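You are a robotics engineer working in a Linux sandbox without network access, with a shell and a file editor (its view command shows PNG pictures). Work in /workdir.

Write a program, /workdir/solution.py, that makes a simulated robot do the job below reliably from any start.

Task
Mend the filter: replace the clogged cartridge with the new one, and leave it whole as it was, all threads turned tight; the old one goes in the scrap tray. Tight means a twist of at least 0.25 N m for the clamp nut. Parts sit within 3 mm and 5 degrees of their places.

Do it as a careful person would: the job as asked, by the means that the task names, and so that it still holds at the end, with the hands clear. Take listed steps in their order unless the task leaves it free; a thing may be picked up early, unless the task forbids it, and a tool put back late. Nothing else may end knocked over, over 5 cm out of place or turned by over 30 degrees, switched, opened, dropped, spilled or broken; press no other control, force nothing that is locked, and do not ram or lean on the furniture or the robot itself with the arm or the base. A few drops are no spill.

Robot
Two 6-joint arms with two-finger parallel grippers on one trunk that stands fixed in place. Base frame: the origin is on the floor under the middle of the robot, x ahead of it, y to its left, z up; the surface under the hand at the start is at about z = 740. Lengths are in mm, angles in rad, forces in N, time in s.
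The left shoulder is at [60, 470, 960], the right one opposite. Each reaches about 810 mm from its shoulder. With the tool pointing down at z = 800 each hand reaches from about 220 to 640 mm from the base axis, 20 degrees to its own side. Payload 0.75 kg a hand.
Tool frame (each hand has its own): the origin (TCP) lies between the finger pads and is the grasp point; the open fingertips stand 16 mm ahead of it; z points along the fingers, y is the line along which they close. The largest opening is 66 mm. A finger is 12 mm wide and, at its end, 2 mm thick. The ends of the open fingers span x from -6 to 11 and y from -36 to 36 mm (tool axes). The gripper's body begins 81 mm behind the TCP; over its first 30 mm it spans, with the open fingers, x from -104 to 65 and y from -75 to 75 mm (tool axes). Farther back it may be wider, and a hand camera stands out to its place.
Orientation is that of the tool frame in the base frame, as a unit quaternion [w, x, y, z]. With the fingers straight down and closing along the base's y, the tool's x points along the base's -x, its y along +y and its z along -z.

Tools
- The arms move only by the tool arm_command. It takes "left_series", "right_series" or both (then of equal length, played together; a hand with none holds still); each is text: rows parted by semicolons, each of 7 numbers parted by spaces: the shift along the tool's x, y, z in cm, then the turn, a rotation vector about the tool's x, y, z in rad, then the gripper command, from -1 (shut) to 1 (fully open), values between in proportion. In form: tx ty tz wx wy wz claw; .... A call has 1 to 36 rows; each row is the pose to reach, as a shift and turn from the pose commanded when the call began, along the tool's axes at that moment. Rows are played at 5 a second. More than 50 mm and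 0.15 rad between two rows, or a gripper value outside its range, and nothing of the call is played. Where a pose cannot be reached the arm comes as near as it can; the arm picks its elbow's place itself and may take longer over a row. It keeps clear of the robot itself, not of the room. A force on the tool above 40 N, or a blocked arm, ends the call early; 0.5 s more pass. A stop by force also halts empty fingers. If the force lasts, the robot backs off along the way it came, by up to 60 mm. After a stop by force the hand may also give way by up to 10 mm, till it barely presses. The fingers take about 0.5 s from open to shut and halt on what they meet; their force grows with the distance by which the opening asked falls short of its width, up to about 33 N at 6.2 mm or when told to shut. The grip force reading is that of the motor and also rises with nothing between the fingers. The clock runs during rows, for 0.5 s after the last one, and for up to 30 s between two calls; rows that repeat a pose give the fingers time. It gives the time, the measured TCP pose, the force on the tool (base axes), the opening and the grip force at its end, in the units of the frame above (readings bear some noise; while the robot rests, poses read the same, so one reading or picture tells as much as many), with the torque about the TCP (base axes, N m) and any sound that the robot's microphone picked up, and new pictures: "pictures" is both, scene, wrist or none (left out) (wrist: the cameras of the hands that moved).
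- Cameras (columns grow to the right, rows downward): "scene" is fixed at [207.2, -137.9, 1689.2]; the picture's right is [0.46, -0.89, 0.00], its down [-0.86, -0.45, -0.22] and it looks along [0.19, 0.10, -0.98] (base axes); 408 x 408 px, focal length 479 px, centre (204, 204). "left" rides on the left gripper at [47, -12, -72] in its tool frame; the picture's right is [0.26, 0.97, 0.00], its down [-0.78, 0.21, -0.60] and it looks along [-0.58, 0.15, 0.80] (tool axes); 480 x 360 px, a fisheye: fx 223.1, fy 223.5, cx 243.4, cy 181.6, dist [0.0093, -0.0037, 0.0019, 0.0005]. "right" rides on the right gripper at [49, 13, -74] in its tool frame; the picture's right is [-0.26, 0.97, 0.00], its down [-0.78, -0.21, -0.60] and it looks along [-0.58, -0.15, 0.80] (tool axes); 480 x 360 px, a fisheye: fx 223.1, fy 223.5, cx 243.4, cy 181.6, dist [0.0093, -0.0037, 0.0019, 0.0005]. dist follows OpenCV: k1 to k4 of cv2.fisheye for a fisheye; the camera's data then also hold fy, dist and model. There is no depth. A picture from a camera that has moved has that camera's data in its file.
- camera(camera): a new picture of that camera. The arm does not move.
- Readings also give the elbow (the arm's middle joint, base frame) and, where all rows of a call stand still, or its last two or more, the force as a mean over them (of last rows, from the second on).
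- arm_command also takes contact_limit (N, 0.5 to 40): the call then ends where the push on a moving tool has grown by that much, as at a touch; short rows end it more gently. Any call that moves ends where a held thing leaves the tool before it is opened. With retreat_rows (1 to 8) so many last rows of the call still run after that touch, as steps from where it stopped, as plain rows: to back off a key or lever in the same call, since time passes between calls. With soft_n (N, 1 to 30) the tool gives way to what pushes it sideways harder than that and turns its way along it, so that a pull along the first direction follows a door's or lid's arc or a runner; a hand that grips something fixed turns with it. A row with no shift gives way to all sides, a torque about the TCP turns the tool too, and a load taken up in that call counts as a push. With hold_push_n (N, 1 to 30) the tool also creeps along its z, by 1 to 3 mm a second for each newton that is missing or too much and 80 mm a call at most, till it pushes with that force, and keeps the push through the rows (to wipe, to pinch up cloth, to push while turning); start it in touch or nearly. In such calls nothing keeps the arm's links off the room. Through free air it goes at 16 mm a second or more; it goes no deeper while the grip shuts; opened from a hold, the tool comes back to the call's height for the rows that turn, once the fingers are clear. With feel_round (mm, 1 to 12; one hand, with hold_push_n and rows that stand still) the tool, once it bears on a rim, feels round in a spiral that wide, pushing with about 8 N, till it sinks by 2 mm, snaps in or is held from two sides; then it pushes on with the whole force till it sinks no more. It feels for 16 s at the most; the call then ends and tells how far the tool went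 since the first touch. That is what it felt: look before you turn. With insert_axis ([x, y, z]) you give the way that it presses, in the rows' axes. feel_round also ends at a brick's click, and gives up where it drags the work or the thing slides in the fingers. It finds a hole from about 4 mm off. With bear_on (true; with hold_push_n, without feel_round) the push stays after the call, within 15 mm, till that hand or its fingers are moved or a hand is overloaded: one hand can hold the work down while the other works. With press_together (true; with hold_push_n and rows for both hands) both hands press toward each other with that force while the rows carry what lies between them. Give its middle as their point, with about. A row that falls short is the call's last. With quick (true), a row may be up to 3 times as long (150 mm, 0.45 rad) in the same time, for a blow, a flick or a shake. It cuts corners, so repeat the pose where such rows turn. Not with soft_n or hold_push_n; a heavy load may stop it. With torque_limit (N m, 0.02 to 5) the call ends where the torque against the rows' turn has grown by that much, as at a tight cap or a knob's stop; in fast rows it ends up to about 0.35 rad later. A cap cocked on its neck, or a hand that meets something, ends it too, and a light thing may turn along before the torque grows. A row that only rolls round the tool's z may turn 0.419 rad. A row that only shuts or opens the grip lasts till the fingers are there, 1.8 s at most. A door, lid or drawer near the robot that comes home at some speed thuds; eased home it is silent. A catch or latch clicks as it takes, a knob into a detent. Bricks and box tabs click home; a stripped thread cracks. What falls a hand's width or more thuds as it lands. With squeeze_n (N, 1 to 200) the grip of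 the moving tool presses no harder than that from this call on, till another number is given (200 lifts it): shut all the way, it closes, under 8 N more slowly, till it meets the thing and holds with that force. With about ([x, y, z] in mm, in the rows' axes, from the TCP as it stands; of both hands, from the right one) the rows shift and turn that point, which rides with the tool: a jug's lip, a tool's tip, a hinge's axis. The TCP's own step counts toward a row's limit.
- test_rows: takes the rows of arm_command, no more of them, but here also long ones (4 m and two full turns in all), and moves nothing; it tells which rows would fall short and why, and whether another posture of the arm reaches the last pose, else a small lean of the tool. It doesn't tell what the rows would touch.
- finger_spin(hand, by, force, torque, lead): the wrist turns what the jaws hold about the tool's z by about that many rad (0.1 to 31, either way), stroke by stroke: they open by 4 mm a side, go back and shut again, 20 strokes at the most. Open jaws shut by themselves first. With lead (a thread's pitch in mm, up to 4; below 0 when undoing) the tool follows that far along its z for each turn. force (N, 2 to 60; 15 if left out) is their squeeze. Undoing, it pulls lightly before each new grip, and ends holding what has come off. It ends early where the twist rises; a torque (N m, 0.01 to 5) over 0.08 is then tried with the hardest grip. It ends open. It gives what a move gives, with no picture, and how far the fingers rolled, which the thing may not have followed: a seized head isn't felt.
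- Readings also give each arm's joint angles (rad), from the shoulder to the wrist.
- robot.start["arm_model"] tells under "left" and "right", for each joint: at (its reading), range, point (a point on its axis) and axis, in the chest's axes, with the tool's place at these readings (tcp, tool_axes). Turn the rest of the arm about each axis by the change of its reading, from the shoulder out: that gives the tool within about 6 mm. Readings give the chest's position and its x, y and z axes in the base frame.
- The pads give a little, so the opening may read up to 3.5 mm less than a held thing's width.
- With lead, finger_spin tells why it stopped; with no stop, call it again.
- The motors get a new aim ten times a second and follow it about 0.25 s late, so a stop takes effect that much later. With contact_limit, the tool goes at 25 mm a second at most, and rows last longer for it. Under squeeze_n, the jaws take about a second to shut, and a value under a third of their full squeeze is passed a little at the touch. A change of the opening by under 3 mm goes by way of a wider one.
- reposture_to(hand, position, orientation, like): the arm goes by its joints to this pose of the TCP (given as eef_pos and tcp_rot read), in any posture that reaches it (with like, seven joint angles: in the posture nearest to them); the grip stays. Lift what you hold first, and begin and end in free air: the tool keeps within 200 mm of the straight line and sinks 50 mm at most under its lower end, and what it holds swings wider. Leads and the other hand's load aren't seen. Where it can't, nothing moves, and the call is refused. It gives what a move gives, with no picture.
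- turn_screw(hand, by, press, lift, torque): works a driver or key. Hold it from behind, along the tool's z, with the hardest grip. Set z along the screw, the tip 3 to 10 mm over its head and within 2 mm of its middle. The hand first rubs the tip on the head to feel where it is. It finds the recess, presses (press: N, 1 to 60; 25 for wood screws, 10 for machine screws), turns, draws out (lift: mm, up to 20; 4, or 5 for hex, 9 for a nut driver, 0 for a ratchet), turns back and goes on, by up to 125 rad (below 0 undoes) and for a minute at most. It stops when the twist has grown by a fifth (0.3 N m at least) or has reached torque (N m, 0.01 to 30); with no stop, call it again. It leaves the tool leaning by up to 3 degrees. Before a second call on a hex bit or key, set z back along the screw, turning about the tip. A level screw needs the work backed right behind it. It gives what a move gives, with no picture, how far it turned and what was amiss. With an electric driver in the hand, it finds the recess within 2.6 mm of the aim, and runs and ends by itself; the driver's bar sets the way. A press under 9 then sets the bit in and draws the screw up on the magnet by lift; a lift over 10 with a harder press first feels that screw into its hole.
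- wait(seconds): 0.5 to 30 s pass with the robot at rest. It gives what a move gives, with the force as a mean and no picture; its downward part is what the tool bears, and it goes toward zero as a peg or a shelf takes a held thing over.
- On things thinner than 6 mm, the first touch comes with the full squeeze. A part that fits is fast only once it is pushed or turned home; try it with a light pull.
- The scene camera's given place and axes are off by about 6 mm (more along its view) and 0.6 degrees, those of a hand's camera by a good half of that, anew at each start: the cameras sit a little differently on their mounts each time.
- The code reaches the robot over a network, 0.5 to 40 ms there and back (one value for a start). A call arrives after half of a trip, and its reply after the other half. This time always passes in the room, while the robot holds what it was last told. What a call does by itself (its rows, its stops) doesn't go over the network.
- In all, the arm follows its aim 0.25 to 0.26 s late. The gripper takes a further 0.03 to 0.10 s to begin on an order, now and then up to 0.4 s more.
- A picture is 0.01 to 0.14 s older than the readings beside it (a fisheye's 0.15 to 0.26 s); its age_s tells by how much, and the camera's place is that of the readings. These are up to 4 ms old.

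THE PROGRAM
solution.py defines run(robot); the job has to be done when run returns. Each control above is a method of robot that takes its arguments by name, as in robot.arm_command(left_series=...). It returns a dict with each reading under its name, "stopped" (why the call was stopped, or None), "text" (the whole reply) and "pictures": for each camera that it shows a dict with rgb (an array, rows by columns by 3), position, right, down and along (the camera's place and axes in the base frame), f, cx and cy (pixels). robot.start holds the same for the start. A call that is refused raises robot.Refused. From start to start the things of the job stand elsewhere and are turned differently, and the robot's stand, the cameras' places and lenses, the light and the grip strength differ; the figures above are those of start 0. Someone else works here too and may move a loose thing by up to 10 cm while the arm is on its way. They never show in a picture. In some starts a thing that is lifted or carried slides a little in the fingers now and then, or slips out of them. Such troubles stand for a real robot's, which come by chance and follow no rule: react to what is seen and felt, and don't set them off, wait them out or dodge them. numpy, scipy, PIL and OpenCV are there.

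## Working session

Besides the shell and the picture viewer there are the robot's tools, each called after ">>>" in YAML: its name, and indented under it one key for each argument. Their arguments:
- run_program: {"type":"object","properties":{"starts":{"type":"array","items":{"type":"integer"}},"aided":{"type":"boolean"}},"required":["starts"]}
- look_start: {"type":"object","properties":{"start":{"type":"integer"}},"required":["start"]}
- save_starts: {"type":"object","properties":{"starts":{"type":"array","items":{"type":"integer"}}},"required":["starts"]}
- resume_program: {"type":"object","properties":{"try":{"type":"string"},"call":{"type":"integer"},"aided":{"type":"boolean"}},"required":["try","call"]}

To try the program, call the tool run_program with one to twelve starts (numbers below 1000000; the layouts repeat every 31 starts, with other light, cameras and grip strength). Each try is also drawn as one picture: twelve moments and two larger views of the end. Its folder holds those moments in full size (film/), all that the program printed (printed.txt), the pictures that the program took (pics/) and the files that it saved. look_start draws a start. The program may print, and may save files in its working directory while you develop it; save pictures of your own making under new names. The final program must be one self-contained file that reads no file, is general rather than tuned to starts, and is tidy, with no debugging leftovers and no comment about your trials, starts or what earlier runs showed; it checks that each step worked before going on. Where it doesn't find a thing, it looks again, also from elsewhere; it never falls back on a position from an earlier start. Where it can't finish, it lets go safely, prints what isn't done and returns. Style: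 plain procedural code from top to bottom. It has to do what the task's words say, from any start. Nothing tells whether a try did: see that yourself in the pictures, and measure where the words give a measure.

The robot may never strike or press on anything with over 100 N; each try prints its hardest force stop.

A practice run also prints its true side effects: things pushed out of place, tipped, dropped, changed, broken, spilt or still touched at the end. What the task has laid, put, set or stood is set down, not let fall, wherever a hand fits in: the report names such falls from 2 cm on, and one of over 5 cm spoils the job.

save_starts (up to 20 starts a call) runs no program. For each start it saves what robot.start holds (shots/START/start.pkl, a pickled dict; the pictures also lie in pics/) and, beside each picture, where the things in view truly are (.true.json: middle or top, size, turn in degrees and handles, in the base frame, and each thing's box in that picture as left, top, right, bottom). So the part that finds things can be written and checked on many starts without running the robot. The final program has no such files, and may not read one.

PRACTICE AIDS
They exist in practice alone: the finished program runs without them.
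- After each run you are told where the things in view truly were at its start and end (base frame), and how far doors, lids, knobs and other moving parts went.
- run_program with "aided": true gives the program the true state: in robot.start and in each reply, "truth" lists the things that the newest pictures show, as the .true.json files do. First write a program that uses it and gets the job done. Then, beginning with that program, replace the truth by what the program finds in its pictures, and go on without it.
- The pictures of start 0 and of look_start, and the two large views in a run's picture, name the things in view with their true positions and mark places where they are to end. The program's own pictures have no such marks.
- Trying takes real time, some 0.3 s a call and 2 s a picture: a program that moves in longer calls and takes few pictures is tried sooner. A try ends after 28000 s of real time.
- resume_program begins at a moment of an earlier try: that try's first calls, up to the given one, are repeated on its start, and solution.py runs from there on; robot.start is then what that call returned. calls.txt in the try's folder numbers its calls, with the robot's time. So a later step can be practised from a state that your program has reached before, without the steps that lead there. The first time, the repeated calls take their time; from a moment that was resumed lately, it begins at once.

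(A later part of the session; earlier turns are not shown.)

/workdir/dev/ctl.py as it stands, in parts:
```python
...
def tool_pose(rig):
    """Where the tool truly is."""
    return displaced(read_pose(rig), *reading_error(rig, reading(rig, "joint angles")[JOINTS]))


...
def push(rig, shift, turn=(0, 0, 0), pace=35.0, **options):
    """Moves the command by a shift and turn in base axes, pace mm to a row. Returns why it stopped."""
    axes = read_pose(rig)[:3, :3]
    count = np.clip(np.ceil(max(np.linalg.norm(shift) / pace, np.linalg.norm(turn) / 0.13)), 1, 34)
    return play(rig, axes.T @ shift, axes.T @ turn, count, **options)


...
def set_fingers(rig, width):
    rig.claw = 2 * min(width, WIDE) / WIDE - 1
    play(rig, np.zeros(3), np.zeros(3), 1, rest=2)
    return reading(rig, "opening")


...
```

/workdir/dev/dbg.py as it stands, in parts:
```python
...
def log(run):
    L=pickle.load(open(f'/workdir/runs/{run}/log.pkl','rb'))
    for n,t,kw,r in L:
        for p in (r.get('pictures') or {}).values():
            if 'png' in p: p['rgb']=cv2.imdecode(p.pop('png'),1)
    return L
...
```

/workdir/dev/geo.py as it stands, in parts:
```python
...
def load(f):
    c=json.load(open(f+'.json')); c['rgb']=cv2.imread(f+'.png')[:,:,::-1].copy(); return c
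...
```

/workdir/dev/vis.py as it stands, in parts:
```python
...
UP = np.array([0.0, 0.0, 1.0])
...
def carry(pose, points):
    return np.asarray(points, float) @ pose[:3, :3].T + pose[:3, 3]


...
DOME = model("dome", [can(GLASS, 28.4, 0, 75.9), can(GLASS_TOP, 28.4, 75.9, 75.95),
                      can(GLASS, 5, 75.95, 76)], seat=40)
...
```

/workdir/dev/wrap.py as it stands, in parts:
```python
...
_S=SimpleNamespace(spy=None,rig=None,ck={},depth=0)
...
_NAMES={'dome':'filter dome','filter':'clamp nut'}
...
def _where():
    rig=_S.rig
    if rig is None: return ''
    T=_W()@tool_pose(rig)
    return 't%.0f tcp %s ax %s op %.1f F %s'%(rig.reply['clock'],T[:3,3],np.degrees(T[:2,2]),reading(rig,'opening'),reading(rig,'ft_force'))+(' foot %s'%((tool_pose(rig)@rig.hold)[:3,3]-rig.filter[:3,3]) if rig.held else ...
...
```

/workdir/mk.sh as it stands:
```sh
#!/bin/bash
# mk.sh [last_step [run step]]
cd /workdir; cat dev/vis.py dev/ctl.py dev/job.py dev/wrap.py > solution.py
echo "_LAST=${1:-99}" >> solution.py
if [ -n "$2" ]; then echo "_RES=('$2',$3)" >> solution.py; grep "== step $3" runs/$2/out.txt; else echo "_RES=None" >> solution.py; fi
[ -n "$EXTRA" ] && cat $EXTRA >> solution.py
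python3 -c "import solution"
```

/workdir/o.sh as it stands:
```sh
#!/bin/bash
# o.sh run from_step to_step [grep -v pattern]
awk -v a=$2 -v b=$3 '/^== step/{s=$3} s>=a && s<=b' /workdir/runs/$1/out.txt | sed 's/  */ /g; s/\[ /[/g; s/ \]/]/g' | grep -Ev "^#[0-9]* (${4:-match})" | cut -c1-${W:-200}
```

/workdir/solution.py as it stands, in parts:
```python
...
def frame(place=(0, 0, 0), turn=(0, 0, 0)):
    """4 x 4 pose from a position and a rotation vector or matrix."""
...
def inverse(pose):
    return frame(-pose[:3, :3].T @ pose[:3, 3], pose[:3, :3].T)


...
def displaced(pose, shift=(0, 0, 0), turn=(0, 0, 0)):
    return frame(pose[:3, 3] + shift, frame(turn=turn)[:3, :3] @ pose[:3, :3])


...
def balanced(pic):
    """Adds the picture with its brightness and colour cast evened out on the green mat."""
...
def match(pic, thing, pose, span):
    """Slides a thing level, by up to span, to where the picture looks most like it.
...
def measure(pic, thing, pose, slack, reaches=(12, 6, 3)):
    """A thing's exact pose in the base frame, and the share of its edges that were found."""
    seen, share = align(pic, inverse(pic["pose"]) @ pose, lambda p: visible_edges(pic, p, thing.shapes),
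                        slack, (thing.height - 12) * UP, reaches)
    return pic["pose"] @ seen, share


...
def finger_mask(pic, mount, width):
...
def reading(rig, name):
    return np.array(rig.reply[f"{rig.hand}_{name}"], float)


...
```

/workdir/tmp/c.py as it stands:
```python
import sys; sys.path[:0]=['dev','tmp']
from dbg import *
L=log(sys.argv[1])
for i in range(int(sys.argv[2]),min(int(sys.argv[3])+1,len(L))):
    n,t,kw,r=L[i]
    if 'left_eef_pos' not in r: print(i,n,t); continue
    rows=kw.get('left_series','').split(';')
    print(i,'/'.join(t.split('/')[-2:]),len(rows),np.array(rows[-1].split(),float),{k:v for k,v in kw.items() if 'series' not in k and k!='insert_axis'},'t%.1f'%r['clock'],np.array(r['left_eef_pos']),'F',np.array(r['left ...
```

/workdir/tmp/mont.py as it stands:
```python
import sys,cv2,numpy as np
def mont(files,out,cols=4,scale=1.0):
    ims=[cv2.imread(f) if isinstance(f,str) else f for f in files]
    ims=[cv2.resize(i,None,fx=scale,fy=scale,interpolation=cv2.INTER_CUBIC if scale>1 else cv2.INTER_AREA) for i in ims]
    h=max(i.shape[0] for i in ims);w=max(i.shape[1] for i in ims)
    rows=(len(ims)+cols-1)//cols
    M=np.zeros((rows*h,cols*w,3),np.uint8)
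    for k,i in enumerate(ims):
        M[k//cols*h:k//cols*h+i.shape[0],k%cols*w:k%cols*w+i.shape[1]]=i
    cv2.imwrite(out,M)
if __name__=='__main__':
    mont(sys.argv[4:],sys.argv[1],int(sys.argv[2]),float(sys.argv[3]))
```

```bash
cd /workdir; ./o.sh 015_start11 6 6 "match|settle"; for s in 1 3 31 33 36 4 6 7 8 9 11; do echo "--- $s $(grep '^== step' runs/015_start$s/out.txt | awk '{printf "%s ", $8}') $(grep -h ' wrench ' runs/015_start$s/out.txt | tr '\n' ' ')"; done
```

```text
== step 6 fit_nut call 208 t 269.4
#208 plan_grip lean 0.00 twist 0.00 stretch 514 cost 0
#213 measure 0.96 moved [-1.1 0.4 0.1 0. 0. -0.] clamp nut at [270. 1.6 754.1] ax [0. -0.] err [-0. -1.4 0.1] tilt 0
#218 measure 0.92 moved [-0.6 -0.2 0.7 -0. 0.1 0.] clamp nut at [269.4 1.4 754.8] ax [0.1 0.] err [-0.6 -1.6 0.8] tilt 0
#221 close_on t283 tcp [270.7 1.6 763.2] ax [0.1 0.1] op 37.0 F [-1.3 0.4 -0.4] foot [-144.5 -57.8 0.6]
#227 measure 0.98 moved [-0.2 0. 0.1 0.1 -0.5 0.] clamp nut at [416.7 59.7 909.1] ax [-0.5 -0.] err [-0.3 -0.3 0.1] tilt 1
#227 check_hold [0.9 0.1 22.5] [0.2 -0.4]
 #230 put_on_rod/move/push row 5: touch t292 tcp [415.6 59.6 886.3] ax [-0.3 -0.2] op 36.9 F [-2.8 3.1 -0.5] foot [-0.1 0.3 123.8]
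 #231 lower_to/move/push row 5: touch t294 tcp [415.6 59.6 886.3] ax [-0.5 0.] op 36.9 F [-3. 4. -1.3] foot [-0.2 0.4 123.8]
#231 lower_to t294 tcp [415.6 59.6 886.3] ax [-0.5 0.] op 36.9 F [-3. 4. -1.3] foot [-0.2 0.4 123.8]
#231 put_on_rod t294 tcp [415.6 59.6 886.3] ax [-0.5 0.] op 36.9 F [-3. 4. -1.3] foot [-0.2 0.4 123.8]
#239 close_on t305 tcp [414.4 60.3 884.2] ax [-0.2 0.3] op 35.5 F [5. -6.6 -0.2] foot [-0.6 -0.1 123.]
#243 close_on t314 tcp [414.6 60. 885.8] ax [-0.1 -0.1] op 37.2 F [3.8 -4.6 0.1] foot [-0.4 -1.1 121.8]
#249 close_on t325 tcp [414.2 60.2 886.1] ax [-0.1 -0.1] op 36.4 F [0. 0.4 -0.3] foot [-0.9 0.2 121.]
#253 close_on t334 tcp [414.6 60. 885.7] ax [-0. -0.] op 36.8 F [0.5 -1. -0.3] foot [-0.4 -0.2 120.]
#257 close_on t344 tcp [414.5 60.3 884.6] ax [-0.1 -0.1] op 36.6 F [1.2 -0.7 0.] foot [-0.6 -0. 119.2]
#261 close_on t353 tcp [414.2 59.3 884.1] ax [-0.1 -0.3] op 36.6 F [-1. 0.5 0.5] foot [-0.9 -0.3 117.9]
#268 close_on t364 tcp [414.7 61.2 881.7] ax [-0.1 0.] op 36.3 F [0.7 -0.9 2.9] foot [-0.3 0.2 117.]
#274 close_on t378 tcp [414.4 59.5 880.2] ax [-0.1 0.] op 37.0 F [0.8 -1.4 4.8] foot [-0.7 -0.3 116.1]
 #275 transfer/screw_on/roll row 16: the torque grew by the amount asked t381 tcp [415.1 60. 879.6] ax [0. 0.1] op 36.1 F [3.7 -3.6 4.3] foot [0.2 -0.1 115.4]
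#278 close_on t385 tcp [414.2 60.7 879.4] ax [-0. 0.2] op 36.5 F [0.1 0.3 0.9] foot [0. 0.3 116.]
#283 wrench n=5 0.48
#285 let_go t391 tcp [413.2 62.6 917.3] ax [-0.9 1.1] op 65.8 F [0.2 -0.7 -2.8]
Done: the filter is whole and tight, and the clogged cartridge is in the tray.
--- 1 0.0 32.3 135.1 163.6 191.8 224.4 257.0  #265 wrench n=3 0.66 
--- 3 0.0 32.1 137.8 169.7 199.6 245.6 326.4  #307 wrench n=4 0.53 
--- 31 0.0 33.7 142.5 174.9 201.9 234.2 267.1  #292 wrench n=8 0.46 
--- 33 0.0 32.4 134.1 164.2 194.2 237.4 268.4  #286 wrench n=4 0.48 
--- 36 0.0 32.5 137.1 166.1 196.9 228.8 279.8  #268 wrench n=4 0.54 
--- 4 0.0 32.5 138.0 166.8 199.0 234.4 267.1  #273 wrench n=4 0.57 
--- 6 0.0 33.2 141.9 172.2 202.3 251.1 293.2  #302 wrench n=4 0.48 
--- 7 0.0 31.8 143.2 174.1 201.2 234.1 265.8  #266 wrench n=4 0.56 
--- 8 0.0 30.9 131.9 165.7 192.1 224.0 301.4  #320 wrench n=6 0.53 
--- 9 0.0 33.4 138.9 172.6 200.7 231.3 358.1  #315 wrench n=4 0.59 
--- 11 0.0 32.1 139.7 167.8 196.3 234.9 269.4  #283 wrench n=5 0.48 
```

```bash
cd /workdir; ls runs/015_start11; python3 tmp/c.py 015_start11 274 285; ./o.sh 015_start9 5 5 "match"
```

```text
calls.txt
ck.pkl
film
film.png
log.pkl
out.txt
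pics
printed.txt
solution.py
states.pkl
274 close_on/set_fingers 3 [ 0.  0.  0.  0.  0.  0. -1.] {} t377.6 [414.   58.5 881.7] F [ 0.8 -1.4  4.8] T [0.07 0.3  0.  ] op 37.0 j7 2.49 
275 screw_on/roll 28 [ 0.    0.    0.1   0.    0.    4.99 -1.  ] {'torque_limit': 0.25} t381.4 [414.6  59.  881.1] F [ 3.7 -3.6  4.3] T [-0.1   0.31 -0.34] op 36.1 j7 -0.14 stopped in row 16 (left hand): the torqu
276 loosen_grip/set_fingers 3 [0.   0.   0.   0.   0.   0.   0.58] {} t382.6 [414.8  59.9 881.1] F [-1.2  1.5  0. ] T [-0.06  0.   -0.03] op 52.1 j7 -0.12 
277 grip_nut/roll 2 [ 0.    0.    0.   -0.   -0.   -0.42  0.58] {} t383.5 [413.9  59.7 880.9] F [-0.7 -0.2 -0.8] T [-0.09 -0.01 -0.06] op 52.1 j7 0.29 
278 close_on/set_fingers 3 [ 0.  0.  0.  0.  0.  0. -1.] {} t384.8 [413.7  59.7 880.9] F [0.1 0.3 0.9] T [-0.06  0.09 -0.12] op 36.5 j7 0.30 
279 wrench/roll 1 [ 0.    0.    0.    0.    0.    0.03 -1.  ] {} t385.6 [413.7  59.7 880.9] F [-1.   0.1  0.3] T [-0.09  0.09  0.31] op 36.5 j7 0.29 
280 wrench/roll 1 [ 0.    0.    0.    0.    0.    0.03 -1.  ] {} t386.3 [413.7  59.7 880.9] F [-0.7  0.3 -0.3] T [-0.21  0.08  0.38] op 36.5 j7 0.27 
281 wrench/roll 1 [ 0.    0.    0.    0.    0.    0.03 -1.  ] {} t387.0 [413.7  59.7 880.9] F [-2.8  3.2 -0.7] T [-0.14 -0.04  0.45] op 36.5 j7 0.24 
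282 wrench/roll 1 [ 0.    0.    0.    0.    0.    0.03 -1.  ] {} t387.7 [413.8  59.7 880.9] F [-1.7  0.9  0.8] T [-0.11  0.05  0.44] op 36.5 j7 0.22 
283 wrench/roll 1 [ 0.    0.    0.    0.    0.    0.03 -1.  ] {} t388.5 [413.8  59.7 880.9] F [-4.3  2.2  0.2] T [-0.04 -0.06  0.48] op 36.5 j7 0.19 
284 let_go/set_fingers 3 [0. 0. 0. 0. 0. 0. 1.] {} t389.8 [413.9  59.7 880.9] F [-1.8  0.9  0. ] T [0.04 0.08 0.03] op 65.8 j7 0.18 
285 move/push 5 [ 0.07 -0.21 -5.    0.    0.    0.    1.  ] {} t391.3 [412.6  61.6 918.9] F [ 0.2 -0.7 -2.8] T [-0.06 -0.01 -0.05] op 65.8 j7 0.18 
== step 5 fit_dome call 169 t 231.3
#169 plan_grip lean 0.08 twist 0.00 stretch 440 cost 0
#174 measure 0.83 moved [-0.7 -0.1 -1. -0.1 -0.1 -0.] dome at [426.8 215.6 777.] ax [-0.1 0.1] err [-0.2 0.6 -1.] tilt 0
#176 settle n=2 miss [-1.1 -1.2 -2.1 -0. 0.1 0.2]
#179 measure 0.89 moved [-0.3 0.6 0.1 -0.3 -0.4 0.] dome at [426.9 216. 777.] ax [-0.4 0.3] err [-0.1 1. -1.] tilt 0
#179 settle n=0 miss [-0.8 0.5 -2.9 0.1 0.2 0.]
#180 close_on t243 tcp [427.4 215.5 812.7] ax [4.1 -2.8] op 56.0 F [-0.6 0.7 5.1] foot [18.2 154.9 -1.1]
#185 measure 0.65 moved [-0.3 0.5 -0.2 -0.3 -0.8 -0.] dome at [415.3 57.5 946.] ax [-1.7 0.6] err [0.3 -0.5 -2.] tilt 1
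#185 check_hold [6. 0.6 73.8] [-4. -0.4]
#187 settle n=2 miss [0.2 0.1 -0.4 0.4 0.7 0.1]
#189 settle n=2 miss [0.9 -0.1 -1.6 0.1 0. 0.2]
#196 settle n=7 miss [2.2 -0.9 3.5 -0.5 -0.6 -0.]
 #197 put_on_rod/move/push row 6: touch t261 tcp [417.3 54.9 869.7] ax [3.2 -4.3] op 56.0 F [-1.8 1.5 1.3] foot [2.6 -5.9 55.6]
 #198 transfer/put_on_rod/push row 3: it sank and bears again, or is held from two sides ['the left tool went since the first touch: [-4.7, 6.7, -8.6]'] t276 tcp [414.1 59.8 860.9] ax [4.4 -5.3] op 56
 #199 lower_to/move/push row 3: touch t277 tcp [415.7 60.1 859.6] ax [4.3 -5.3] op 56.0 F [2. -1.7 -0.4] foot [2.6 -1.9 45.6]
 #200 lower_to/move/push row 3: touch t278 tcp [415.4 60.1 861.5] ax [3.6 -4.5] op 56.0 F [0.1 -0.9 1.2] foot [1.3 -0.9 47.5]
#200 lower_to t278 tcp [415.4 60.1 861.5] ax [3.6 -4.5] op 56.0 F [0.1 -0.9 1.2] foot [1.3 -0.9 47.5]
#204 draw_off_rod t283 tcp [414.9 60.3 952.4] ax [3.7 -4.3] op 56.0 F [-0.6 0.6 -3.8] foot [1.1 -0.4 138.4]
#206 measure 0.66 moved [0.8 -0.5 0. 2.3 1.7 0.] dome at [415. 61.1 917.] ax [0.5 -1.] err [1. 0.1 -1.] tilt 3
#206 check_hold [8.9 1. 73.5] [-6.9 -0.5]
#209 settle n=3 miss [0.3 0.1 -0.2 0.2 -0.2 -0.1]
#213 settle n=4 miss [-0.6 -0.6 1.1 -0.3 -0. -0.]
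#220 settle n=7 miss [-0.1 0.9 0.6 0.1 -0. 0.3]
 #221 put_on_rod/move/push row 6: touch t298 tcp [417.5 56.9 869.6] ax [5. -6.2] op 56.0 F [-0.2 0.3 1.8] foot [3.5 -4. 55.6]
 #222 transfer/put_on_rod/push ['the left tool went since the first touch: [3.3, 2.0, -0.5]'] t316 tcp [422.6 56.8 869.1] ax [5.3 -6.6] op 56.0 F [3.8 -2.8 9.] foot [9. -4.9 55.1]
 #223 lower_to/move/push row 3: touch t318 tcp [421.9 57.5 869.4] ax [5.5 -6.9] op 56.0 F [-2.6 3.5 -0.5] foot [8.6 -4.5 55.3]
 #224 lower_to/move/push row 4: touch t319 tcp [421.7 57.6 869.4] ax [5.5 -6.7] op 56.0 F [-3.3 3.7 -0.3] foot [8.4 -4.2 55.4]
#224 lower_to t319 tcp [421.7 57.6 869.4] ax [5.5 -6.7] op 56.0 F [-3.3 3.7 -0.3] foot [8.4 -4.2 55.4]
#228 draw_off_rod t323 tcp [421.8 57.4 957.5] ax [5.6 -6.9] op 56.0 F [0.7 -0.2 -2.9] foot [8.7 -4.5 143.5]
#230 measure 0.67 moved [0.3 -0.4 0.3 1.9 2.1 -0.] dome at [422. 57.7 922.2] ax [0.6 -0.4] err [1. -0.3 -0.8] tilt 2
#230 check_hold [12.1 0.5 72.8] [-9.7 -0.2]
#232 settle n=2 miss [-2.2 -0.6 -0.7 0.3 0.1 -0.]
#235 settle n=3 miss [0.4 0.5 -2.2 0.4 0.4 -0.2]
#241 settle n=6 miss [-0.4 0.7 2.2 -0.2 0.2 0.3]
 #242 put_on_rod/move/push row 5: touch t336 tcp [415.5 58. 869.5] ax [6.3 -7.2] op 56.0 F [-3. 3.8 -1.] foot [0.8 -2. 55.7]
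 #243 transfer/put_on_rod/push row 3: it sank and bears again, or is held from two sides ['the left tool went since the first touch: [-2.5, 5.0, -16.7]'] t353 tcp [415.6 60.2 852.9] ax [6.5 -7.5] op 5
 #244 lower_to/move/push row 3: touch t354 tcp [415.6 60.1 852.8] ax [6.5 -7.5] op 56.0 F [-1.9 1.9 0.8] foot [1.3 -0.2 39.1]
#244 lower_to t354 tcp [415.6 60.1 852.8] ax [6.5 -7.5] op 56.0 F [-1.9 1.9 0.8] foot [1.3 -0.2 39.1]
#244 put_on_rod t354 tcp [415.6 60.1 852.8] ax [6.5 -7.5] op 56.0 F [-1.9 1.9 0.8] foot [1.3 -0.2 39.1]
#246 let_go t357 tcp [413.1 63.5 890.5] ax [5.6 -6.1] op 66.0 F [-0.2 0.5 -2.1]
```

```bash
cd /workdir; ./o.sh 015_start3 4 5 "match"; ./o.sh 015_start8 5 5 "match"
```

```text
== step 4 fit_new_cartridge call 145 t 199.6
#145 plan_grip lean 0.04 twist 0.00 stretch 445 cost 0
#150 measure 1.00 moved [-0.9 -1. -0.7 0. 0. 0.] new cartridge at [461.1 250.1 769.3] ax [0. -0.] err [0.1 0.1 -0.7] tilt 0
#152 settle n=2 miss [-0.4 1.5 -2.4 0.1 0.1 -0.3]
#155 measure 0.89 moved [-0.3 -0.5 0.3 -0.1 -0.1 0.] new cartridge at [460.8 249.7 769.6] ax [-0.1 0.1] err [-0.2 -0.3 -0.4] tilt 0
#159 settle n=4 miss [0.8 0.6 2.5 -0. -0.2 0.5]
#160 close_on t216 tcp [459.8 249. 792.6] ax [1.6 -1.] op 36.8 F [-3.9 2.1 0.5] foot [41. 189.7 0.1]
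#166 measure 0.83 moved [-0.4 0.3 0.1 -0.3 -0.2 -0.] new cartridge at [416. 58.8 926.1] ax [-0.6 0.2] err [0. -0.2 0.1] tilt 0
#166 check_hold [1.2 -0.2 52.3] [-1.7 0.]
#171 settle n=5 miss [0.1 -0.6 2. -0. -0.2 0.1]
 #172 put_on_rod/move/push row 5: touch t229 tcp [414.8 60.9 918.] ax [1.1 -1.4] op 36.3 F [-3.8 4.3 -2.1] foot [-0.1 0.5 125.6]
 #173 transfer/put_on_rod/push ['the left tool went since the first touch: [-0.1, -0.2, -39.5]'] t240 tcp [415.7 58.4 842.3] ax [1. -1.2] op 36.1 F [-5.5 6.2 -0.4] foot [0.7 -1.7 50.]
 #174 lower_to/move/push row 4: touch t242 tcp [414.9 59.7 841.] ax [1. -1.] op 36.1 F [-4.3 5.8 -0.2] foot [-0.1 -0.3 48.6]
#174 lower_to t242 tcp [414.9 59.7 841.] ax [1. -1.] op 36.1 F [-4.3 5.8 -0.2] foot [-0.1 -0.3 48.6]
#174 put_on_rod t242 tcp [414.9 59.7 841.] ax [1. -1.] op 36.1 F [-4.3 5.8 -0.2] foot [-0.1 -0.3 48.6]
#176 let_go t245 tcp [413.7 61.2 878.8] ax [0.4 -0.4] op 65.9 F [-0.3 0. -1.9]
== step 5 fit_dome call 178 t 245.6
#178 plan_grip lean 0.04 twist 0.00 stretch 402 cost 0
#183 measure 0.89 moved [-0.9 -2. -1.5 0. -0. 0.] dome at [274.1 128.2 776.5] ax [-0. -0.] err [0.1 0.2 -1.5] tilt 0
#188 settle n=5 miss [-1. 0.3 2.2 -0.2 -0.1 0.3]
#191 measure 0.72 moved [-0. -0.4 -1. 0. -0.2 -0.] dome at [274.2 127.8 775.6] ax [-0.2 -0.] err [0.2 -0.2 -2.4] tilt 0
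#195 settle n=4 miss [0.7 -0.9 1.1 -0.2 -0.3 -0.4]
#196 close_on t262 tcp [273.5 127.7 807.3] ax [1. -1.8] op 56.5 F [-1.8 3.7 0.5] foot [-142.2 63.2 -2.5]
#201 measure 0.61 moved [-0.3 0.2 0.4 -0.1 -0.6 0.] dome at [413.1 57.8 934.9] ax [-0.3 0.3] err [0.1 -0.2 -1.1] tilt 0
#201 check_hold [0.6 0.4 69.4] [-1.5 -0.4]
#203 settle n=2 miss [-0.5 0.3 1.3 0.1 0.2 -0.4]
#205 settle n=2 miss [0.3 -0.3 -2.4 -0. -0.2 0.]
#211 settle n=6 miss [-0.9 0. 2.1 -0.1 0. -0.2]
 #212 put_on_rod/move/push row 5: touch t279 tcp [417. 59. 865.4] ax [1.2 -1.8] op 56.4 F [0.2 0.8 -0.4] foot [3.4 -2.4 56.]
 #213 transfer/put_on_rod/push row 3: it sank and bears again, or is held from two sides ['the left tool went since the first touch: [-6.2, 4.7, -8.2]'] t293 tcp [412.5 61.3 857.3] ax [2.4 -3.] op 56.
 #214 lower_to/move/push row 4: touch t294 tcp [413.2 61.2 857.1] ax [2.4 -3.] op 56.0 F [-1.1 1.1 -0.1] foot [1. -1.7 47.8]
 #215 lower_to/move/push row 4: touch t296 tcp [412.7 61.4 857.6] ax [1.5 -2.] op 56.0 F [-1.9 2.2 0.5] foot [-0.6 -0.3 48.3]
#215 lower_to t296 tcp [412.7 61.4 857.6] ax [1.5 -2.] op 56.0 F [-1.9 2.2 0.5] foot [-0.6 -0.3 48.3]
#219 draw_off_rod t300 tcp [413. 62.5 949.8] ax [1.8 -2.2] op 55.9 F [-0.3 0.1 -2.3] foot [-0. 0.5 140.4]
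#221 measure 0.60 moved [0.8 -0.7 0. 1.8 1.2 0.] dome at [414.2 61.5 918.9] ax [0.1 -1.1] err [0.2 0.5 -1.1] tilt 2
#221 check_hold [2.5 0.9 69.3] [-3.7 -0.7]
#223 settle n=2 miss [0.1 2.4 -1.1 0.1 0.3 0.1]
#227 settle n=4 miss [-0.5 -1.1 -2.8 -0.2 -0.3 0.2]
#234 settle n=7 miss [-1.1 0.4 4. -0. 0.1 -0.1]
 #235 put_on_rod/move/push row 4: touch t314 tcp [412.8 61. 861.8] ax [1.7 -3.5] op 55.9 F [-3.6 2.6 -1.4] foot [-1. -0.8 52.4]
 #236 transfer/put_on_rod/push row 3: it sank and bears again, or is held from two sides ['the left tool went since the first touch: [-0.4, 0.1, -6.0]'] t321 tcp [414.3 60.6 848.] ax [2.9 -3.4] op 55.
 #237 lower_to/move/push row 3: touch t322 tcp [414.4 60.8 847.9] ax [2.7 -3.4] op 55.9 F [-1.7 1.7 -0.6] foot [1.8 -0.8 38.5]
#237 lower_to t322 tcp [414.4 60.8 847.9] ax [2.7 -3.4] op 55.9 F [-1.7 1.7 -0.6] foot [1.8 -0.8 38.5]
#237 put_on_rod t322 tcp [414.4 60.8 847.9] ax [2.7 -3.4] op 55.9 F [-1.7 1.7 -0.6] foot [1.8 -0.8 38.5]
#239 let_go t325 tcp [412.6 62.1 886.3] ax [1.6 -2.5] op 65.7 F [0.3 -1.3 -2.1]
== step 5 fit_dome call 168 t 224.0
#168 plan_grip lean 0.20 twist 0.00 stretch 465 cost 0
#173 measure 0.94 moved [-0.4 0.9 -1.9 -0.1 -0.1 0.] dome at [332.6 57.1 776.1] ax [-0.1 0.1] err [-0.4 0.1 -1.9] tilt 0
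#175 settle n=2 miss [-0.3 0.7 -2.9 0.4 0.3 0.]
#178 measure 0.67 moved [0.2 -0.3 -0.2 -0.3 -0.2 0.] dome at [333. 56.5 775.8] ax [-0.2 0.3] err [-0. -0.5 -2.2] tilt 0
#180 settle n=2 miss [-0. -1. 1.1 -0.1 0.1 -0.]
#181 close_on t237 tcp [333.3 58.2 807.5] ax [5.8 -9.5] op 56.6 F [-1.9 4.1 0.4] foot [-129.9 -10.5 -2.3]
#187 measure 0.44 moved [-2.2 1.6 3.1 -0.7 -1. 0.] dome at [467.3 61.8 938.4] ax [-1.1 1.1] err [-0.7 0.8 2.4] tilt 0
#187 check_hold [11.3 -0. 68.8] [-11.4 0.]
#193 settle n=6 miss [0.3 1.1 3.2 -0.2 -0.4 0.3]
#195 settle n=2 miss [-0. -1.6 -0.3 0.2 0.3 -0.]
#202 settle n=7 miss [-0.1 -0.3 2.3 -0.2 -0. -0.2]
 #203 put_on_rod/move/push row 5: touch t257 tcp [464.8 57.9 865.7] ax [8.3 -9.5] op 56.4 F [0.6 -0.4 2.] foot [2.6 -5.1 56.]
 #204 transfer/put_on_rod/push ['the left tool went since the first touch: [-0.1, 3.9, -0.7]'] t275 tcp [466.5 60. 865.4] ax [9.8 -10.6] op 56.3 F [7.2 -5.2 8.2] foot [6.1 -4.3 55.9]
 #205 lower_to/move/push row 3: touch t276 tcp [465.7 60.5 865.2] ax [9.8 -10.5] op 56.3 F [-2.6 3.1 0.] foot [5.3 -3.8 55.7]
 #206 lower_to/move/push row 5: touch t278 tcp [468.3 58.5 865.4] ax [10.4 -10.9] op 56.3 F [3.8 -3.2 -0.3] foot [8.8 -6.1 56.]
#206 lower_to t278 tcp [468.3 58.5 865.4] ax [10.4 -10.9] op 56.3 F [3.8 -3.2 -0.3] foot [8.8 -6.1 56.]
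#210 draw_off_rod t282 tcp [468.2 59.6 953.9] ax [10.5 -10.7] op 56.3 F [0.5 -0.4 -3.8] foot [8.8 -4.8 144.5]
#212 measure 0.46 moved [-0.7 0.1 4.1 -1.2 0.4 -0.1] dome at [470.5 55.7 927.] ax [-2.4 3.6] err [0.5 -2.3 3.] tilt 2
#212 check_hold [11.3 -0. 68.8] [-11.4 0.]
#216 settle n=4 miss [0.8 -0.2 -0.9 0.1 -0.1 -0.]
#218 settle n=2 miss [0.2 0.2 -1.7 0.3 0.4 0.1]
#220 settle n=2 miss [0.9 -0.4 -1.8 0.1 0.1 0.2]
 #221 put_on_rod/move/push row 5: touch t292 tcp [462.4 62.2 863.4] ax [7.4 -8.4] op 56.3 F [-3.4 2.7 -2.1] foot [-1.1 0.4 53.7]
 #222 transfer/put_on_rod/push row 3: it sank and bears again, or is held from two sides ['the left tool went since the first touch: [1.2, -0.8, -10.1]'] t296 tcp [464.3 60.6 848.6] ax [7.6 -8.5] op 5
 #223 lower_to/move/push row 3: touch t298 tcp [464.1 60.9 848.3] ax [7.6 -8.5] op 56.2 F [-3. 2.6 0.4] foot [0.9 -1. 38.6]
#223 lower_to t298 tcp [464.1 60.9 848.3] ax [7.6 -8.5] op 56.2 F [-3. 2.6 0.4] foot [0.9 -1. 38.6]
#223 put_on_rod t298 tcp [464.1 60.9 848.3] ax [7.6 -8.5] op 56.2 F [-3. 2.6 0.4] foot [0.9 -1. 38.6]
#225 let_go t300 tcp [461.4 63.4 883.4] ax [6.6 -7.6] op 65.9 F [0.5 0.7 -2.8]
```

```bash
cd /workdir; cat >> dev/wrap.py <<'E'
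def _mid(run,state,f):
    "run only f(rig), from the rig's state at camera call `state` of that run"
    global STEPS
    def _st(rig):
        _S.rig=rig;vars(rig).update(_pk.loads(_pk.load(open('/workdir/runs/%s/states.pkl'%run,'rb'))[state]))
        _S.c=list(_pk.load(open('/workdir/runs/%s/ck.pkl'%run,'rb')).values())[-1][2]
        rig.reply=rig.robot.wait(seconds=0.5);print('== step 0 test');f(rig);raise SystemExit
    STEPS=[(_st,'test')]
def _tr(name):
    rig=_S.rig;r=rig.robot.camera(camera=rig.hand)
    t=[t for t in r['truth'] if t['name']==_NAMES.get(name,name)]
    return t and (t[0]['centre'],t[0]['tilt'])
E
cat > tmp/x1.py <<'E'
def _x(rig):
    print('begin',_where(),_tr('dome'))
    hole=carry(rig.hold,DOME.height*UP)
    for a in (0.4,-0.8,0.4):
        push(rig,np.zeros(3),a*UP,hold_push_n=6,about=list(hole),insert_axis=list(-tool_pose(rig)[2,:3]))
        print('twist',a,_where(),_tr('dome'))
    rig.held=None;set_fingers(rig,66);print('open',_where(),_tr('dome'))
_mid('015_start9',185,_x)
E
EXTRA=tmp/x1.py ./mk.sh; python3 - <<'E'
import pickle
s=pickle.load(open('/workdir/shots/0/start.pkl','rb'))
print(s['arm_model']['left'])
E
```

```text
{'at': [1.04894, 0.25133, 0.0, 1.15785, 0.0014, 1.75109, 1.04458], 'range': [[-3.05433, 3.05433], [-1.81514, 1.22173], [0.0, 0.0], [0.03491, 3.10669], [-3.05433, 3.05433], [-1.8326, 2.19911], [-3.05433, 3.05433]], 'point': [[60.0, 470.0, -48.0], [60.0, 470.0, 0.0], [60.0, 470.0, 0.0], [125.9, 355.3, 275.8], [224.3, 184.2, 307.9], [273.5, 98.6, 324.0], [272.4, 100.2, 219.3]], 'axis': [[0.0, 0.0, -1.0], [0.8669, 0.4984, 0.0], [0.0, 0.0, 0.0], [0.8669, 0.4984, 0.0], [-0.4919, 0.8557, -0.1608], [0.867, 0.4982, -0.0013], [0.0105, -0.0157, 0.9998]], 'slides': [False, False, False, False, False, False, False], 'tcp':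 [271.5, 101.7, 124.3], 'tool_axes': [[-0.9999, 0.0037, 0.0098], [0.0039, 0.9999, 0.0156], [-0.0097, 0.0156, -0.9998]]}
```

>>> resume_program:
  try: "015_start9"
  call: 200
  aided: true

```text
start 9: the program ran to its end; ended at 286 s after 10 calls; force stops 0; side effects: none; picture: runs/016_start9/film.png
truly, at the start (base frame, mm): new cartridge middle [304.0, 130.0, 770.0], turned 147.0 degrees; filter dome middle [415.0, 60.0, 818.0], turned -90.0 degrees; clamp nut middle [415.0, 60.0, 870.0], turned -90.0 degrees; clogged cartridge middle [415.0, 60.0, 818.0], turned -90.0 degrees; scrap top [415.0, -120.0, 744.0], turned -90.0 degrees; scrap tray middle [415.0, -120.0, 757.0], turned -90.0 degrees; red hose plug middle [370.0, 409.0, 748.0], turned 90.0 degrees; white hose plug middle [330.0, 409.0, 748.0], turned 90.0 degrees; yellow hose plug middle [410.0, 409.0, 748.0], turned 90.0 degrees; blue hose plug middle [290.0, 409.0, 748.0], turned 90.0 degrees; green hose plug middle [250.0, 409.0, 748.0], turned 90.0 degrees; orange work t-shirt middle [359.0, -459.0, 782.0], its own corners (two of the hem, then the upper outer ends) [[404.0, -364.0, 742.0], [257.0, -430.0, 742.0], [264.0, -481.0, 753.0], [408.0, -425.0, 741.0]], the middle of its top edge [264.0, -498.0, 742.0], 13% lying open; filter leaflet middle [724.0, 192.0, 873.0], turned -92.0 degrees
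truly, at the end (base frame, mm): new cartridge middle [415.0, 59.0, 818.0], turned 145.0 degrees; filter dome middle [416.0, 60.0, 818.0], turned -85.0 degrees; clamp nut middle [255.0, -9.0, 754.0], turned -128.0 degrees; clogged cartridge middle [385.0, -102.0, 774.0], turned -102.0 degrees; scrap top [415.0, -120.0, 744.0], turned -90.0 degrees; scrap tray middle [415.0, -120.0, 757.0], turned -90.0 degrees; orange work t-shirt middle [359.0, -459.0, 782.0], its own corners (two of the hem, then the upper outer ends) [[404.0, -364.0, 742.0], [257.0, -430.0, 742.0], [264.0, -481.0, 753.0], [408.0, -425.0, 741.0]], the middle of its top edge [264.0, -498.0, 742.0], 13% lying open; filter leaflet middle [724.0, 192.0, 873.0], turned -92.0 degrees; yellow hose plug middle [410.0, 409.0, 748.0], turned 90.0 degrees; red hose plug middle [370.0, 409.0, 748.0], turned 90.0 degrees; white hose plug middle [330.0, 409.0, 748.0], turned 90.0 degrees
```

```bash
cd /workdir; ./o.sh $(ls runs | tail -1) 0 9
```

```text
== step 0 test
begin t279 tcp [413.8 60.3 862.7] ax [3.1 -4.3] op 55.7 F [-3.9 4.7 -2.] foot [-1.5 -0.4 48.8] ([412.0, 61.0, 828.0], 3)
twist 0.4 t281 tcp [416.5 59.8 856.2] ax [5.7 -2.3] op 55.7 F [-1.2 2.3 2.7] foot [3.1 -0.5 42.3] ([415.0, 60.0, 821.0], 1)
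twist -0.8 t283 tcp [415.8 59.3 852.6] ax [0.8 -5.4] op 55.7 F [-6.7 8.8 8.2] foot [-0.4 -1.6 38.7] ([415.0, 60.0, 819.0], 1)
twist 0.4 t284 tcp [417. 59.2 852.3] ax [3.2 -3.8] op 55.7 F [-1. 0.8 10.5] foot [1.8 -0.9 38.4] ([416.0, 60.0, 818.0], 0)
open t286 tcp [418.1 58. 851.2] ax [3.5 -4.] op 65.7 F [-0.2 1.2 1.1] ([416.0, 60.0, 818.0], 0)
```

```bash
cd /workdir; cat > tmp/off.py <<'E'
import sys; sys.path[:0]=['dev','tmp','.']
from dbg import *
import solution as S
from types import SimpleNamespace
def load(run):
    L=log(run);st=pickle.load(open(f'runs/{run}/states.pkl','rb'));return L,st
def rig_at(L,st,i):
    rig=SimpleNamespace(**pickle.loads(st[i]));rig.robot=SimpleNamespace(start=L[0][3])
    rig.reply=[r for n,t,k,r in L[:i] if 'left_eef_pos' in r][-1]
    cam=L[i][2]['camera'];pic=S.balanced(L[i][3]['pictures'][cam])
    if cam!='scene':
        mount=rig.mounts[cam][0]
        pic=dict(pic,fingers=S.finger_mask(pic,mount,S.reading(rig,'opening')),pose=S.tool_pose(rig)@mount)
    else: pic['pose']=S.displaced(pic['pose'],rig.scene_error)
    c=[t for t in L[0][3]['truth'] if t['name']=='clamp nut'][0]['centre']
    F=rig.filter if rig.filter[0,0]>0 else rig.filter@S.frame(turn=np.pi*S.UP)
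    W=S.frame([c[0],c[1],740])@S.inverse(F)
    return rig,pic,W,{t['name']:t for t in L[i][3].get('truth',[])}
E
cat > tmp/t2.py <<'E'
from off import *
ims=[]
for s in (1,3,31,33,36,4,6,7,8,9,11):
    L,st=load(f'015_start{s}')
    i=[i for i in st if 'put_in_tray' in L[i][1]][0]
    rig,pic,W,tr=rig_at(L,st,i)
    p0=rig.places['scrap tray'];t=np.array(tr['scrap tray']['centre'])
    p,sc=max((S.match(pic,S.TRAY,S.displaced(p0,turn=a*S.UP),110) for a in np.linspace(-.6,.6,9)),key=lambda e:e[1])
    q,sh=S.measure(pic,S.TRAY,p,[15,15,1,.005,.005,.2],(20,12,6,3))
    f=lambda p:((W@p)[:2,3]-t[:2],round(np.degrees(np.arctan2((W@p)[1,0],(W@p)[0,0]))))
    print(s,f(p0),'%.2f'%sc,f(p),'%.2f'%sh,f(q),tr['scrap tray'].get('yaw'))
    ims.append(pic['rgb'][:,:,::-1])
mont(ims[:4],'tmp/a.png',2,1)
E
cd /workdir; PYTHONPATH=tmp python3 tmp/t2.py
```

```text
Traceback (most recent call last):
  File "/workdir/tmp/t2.py", line 1, in <module>
    from off import *
  File "/workdir/tmp/off.py", line 2, in <module>
    from dbg import *
  File "/workdir/dev/dbg.py", line 1, in <module>
    import pickle, numpy as np, cv2, sys
ModuleNotFoundError: No module named 'cv2'
```

View /workdir/tmp/a.png

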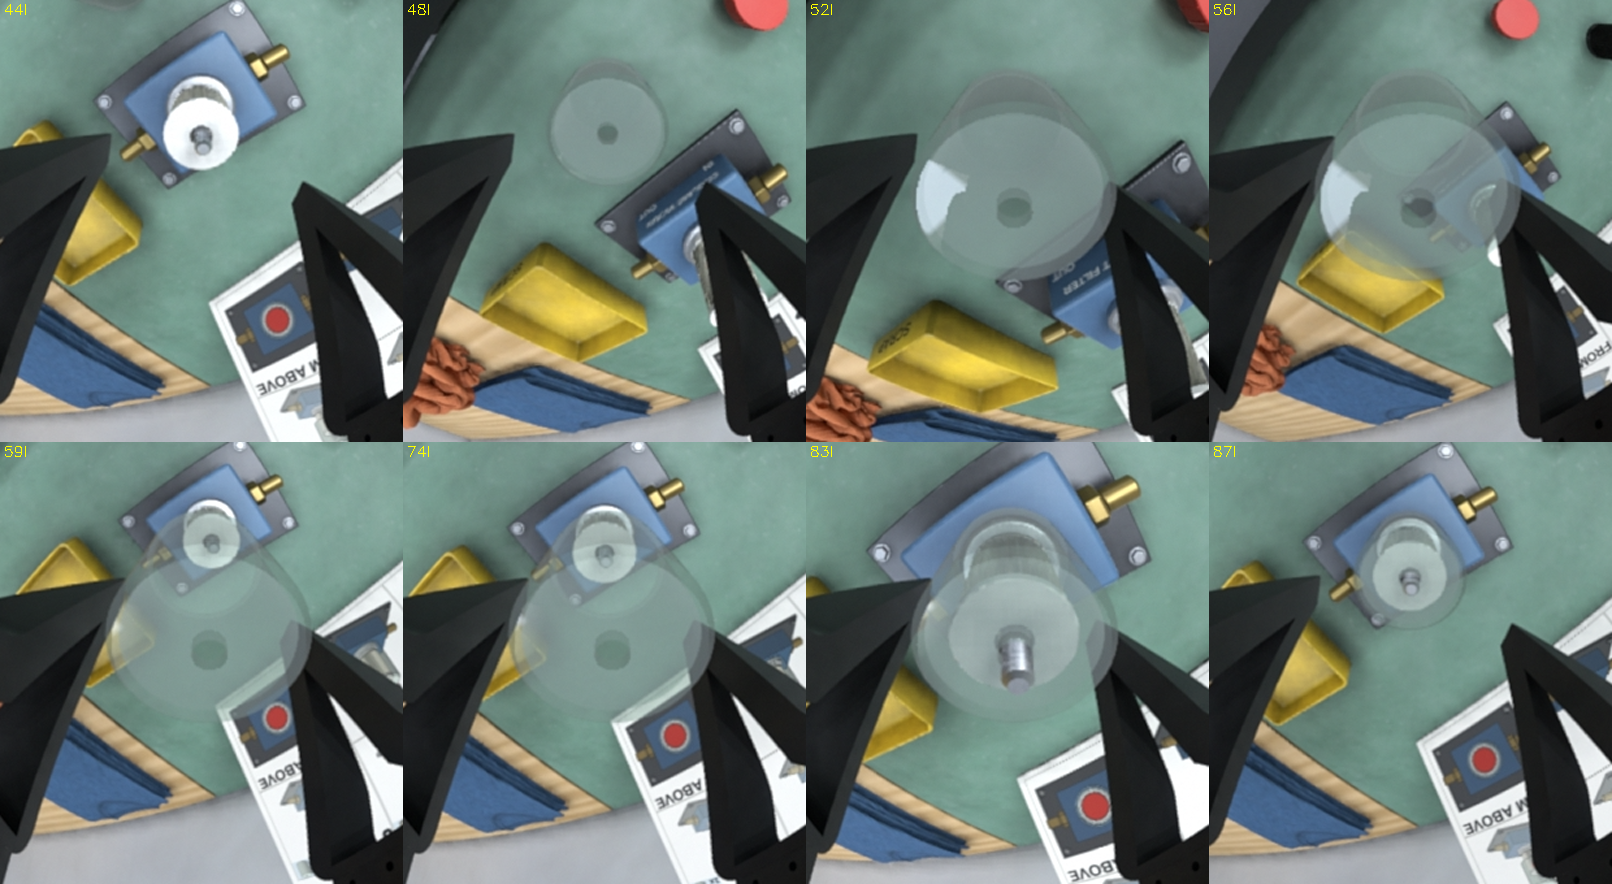

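```bash
cd /workdir; python3 tmp/t2.py
```

```text
Traceback (most recent call last):
  File "/workdir/tmp/t2.py", line 8, in <module>
    p,sc=max((S.match(pic,S.TRAY,S.displaced(p0,turn=a*S.UP),110) for a in np.linspace(-.6,.6,9)),key=lambda e:e[1])
         ~~~^^^^^^^^^^^^^^^^^^^^^^^^^^^^^^^^^^^^^^^^^^^^^^^^^^^^^^^^^^^^^^^^^^^^^^^^^^^^^^^^^^^^^^^^^^^^^^^^^^^^^^^^
  File "/workdir/tmp/t2.py", line 8, in <genexpr>
    p,sc=max((S.match(pic,S.TRAY,S.displaced(p0,turn=a*S.UP),110) for a in np.linspace(-.6,.6,9)),key=lambda e:e[1])
              ~~~~~~~^^^^^^^^^^^^^^^^^^^^^^^^^^^^^^^^^^^^^^^^^^^^
  File "/workdir/solution.py", line 1226, in _w
    n0=len(_S.spy.log)
           ^^^^^^^^^^
AttributeError: 'NoneType' object has no attribute 'log'
```

View /workdir/tmp/a.png

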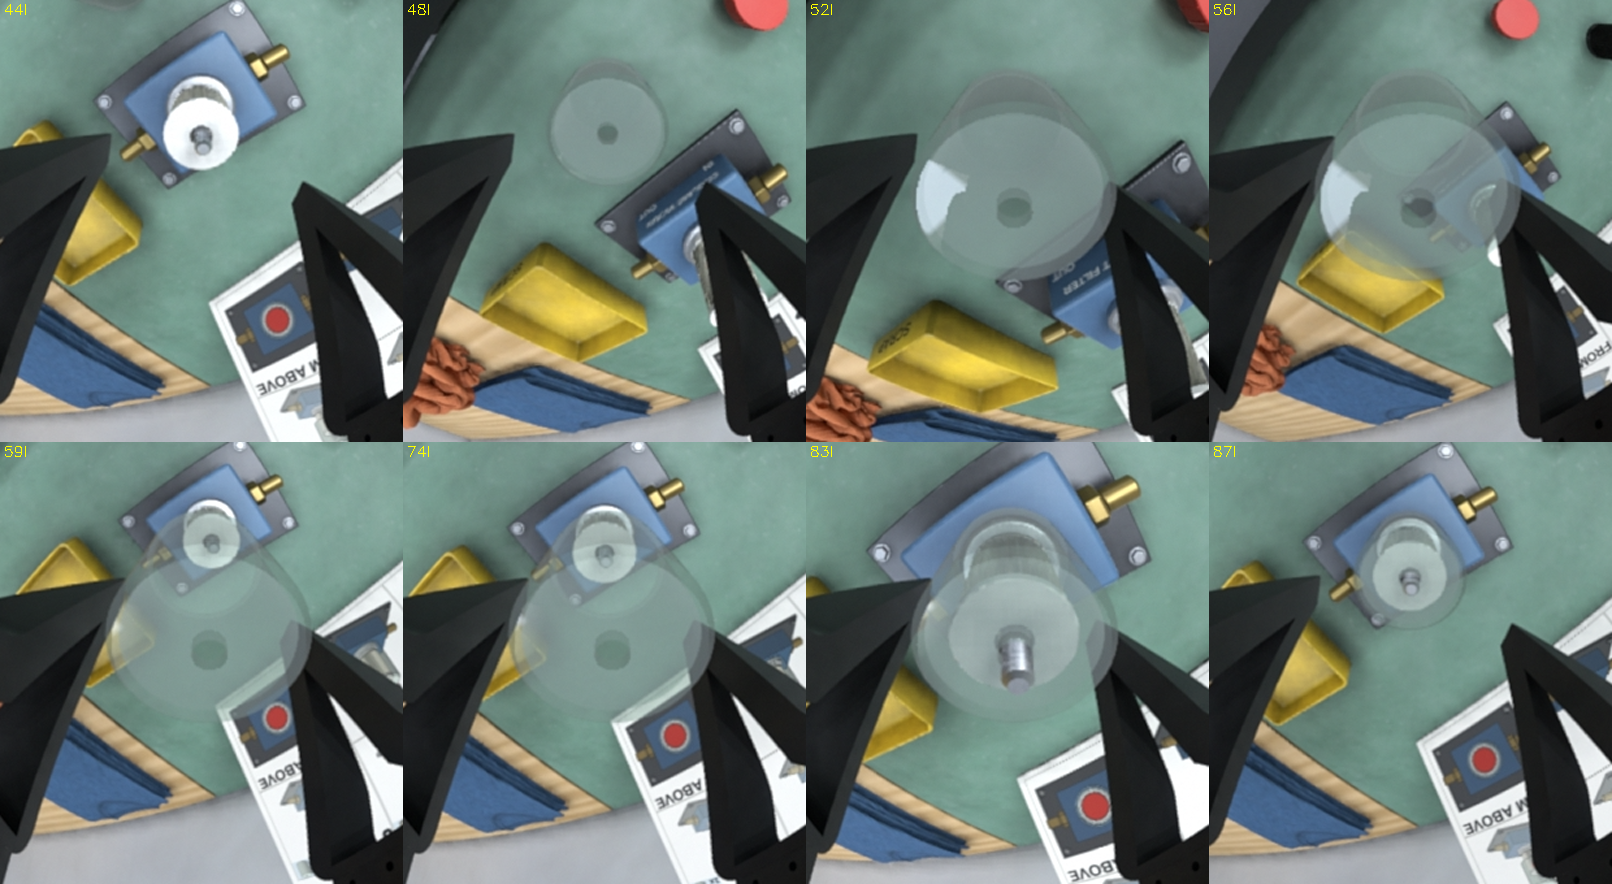

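```bash
cd /workdir; sed -i 's/^import solution as S/import os; os.system("cat dev\/vis.py dev\/ctl.py dev\/job.py > tmp\/core.py")\nimport core as S/' tmp/off.py; python3 tmp/t2.py
```

```text
1 (array([9.95, 2.24]), 2) 0.67 (array([-2.03,  1.89]), 2) 0.77 (array([-0.2 , -0.27]), 0) -90.0
3 (array([-8.74, -3.03]), -1) 0.69 (array([2.94, 3.17]), -1) 0.78 (array([ 1.11, -1.68]), 0) -90.0
31 (array([4.05, 2.71]), 1) 0.70 (array([-0.37, -4.35]), 1) 0.76 (array([-0.54, -2.05]), 0) -90.0
33 (array([ 5.67, -0.7 ]), -2) 0.70 (array([-0.62, -0.97]), -2) 0.76 (array([-0.18, -1.26]), 0) -90.0
36 (array([-0.22,  0.93]), -3) 0.64 (array([-0.22,  0.93]), -3) 0.77 (array([-0.52, -1.59]), 0) -90.0
4 (array([ 4.09, -1.93]), 1) 0.74 (array([-2.27, -2.03]), 1) 0.82 (array([ 0.94, -1.11]), 0) -90.0
6 (array([-4.95, -1.34]), -4) 0.68 (array([0.37, 4.79]), -4) 0.78 (array([ 0.39, -2.8 ]), 0) -90.0
7 (array([ 1. , -3.9]), 0) 0.72 (array([-0.49,  2.38]), 0) 0.78 (array([ 1.55, -1.05]), 0) -90.0
8 (array([ 3.06, -2.  ]), 1) 0.72 (array([-3.58, -1.65]), 1) 0.79 (array([ 1.15, -1.6 ]), 0) -90.0
9 (array([10.05, -1.13]), 2) 0.67 (array([-2.33, -1.6 ]), 2) 0.76 (array([ 0.8 , -0.69]), 0) -90.0
11 (array([ 0.33, -0.83]), 0) 0.72 (array([ 0.33, -0.83]), 0) 0.79 (array([ 0.96, -2.2 ]), 0) -90.0
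```

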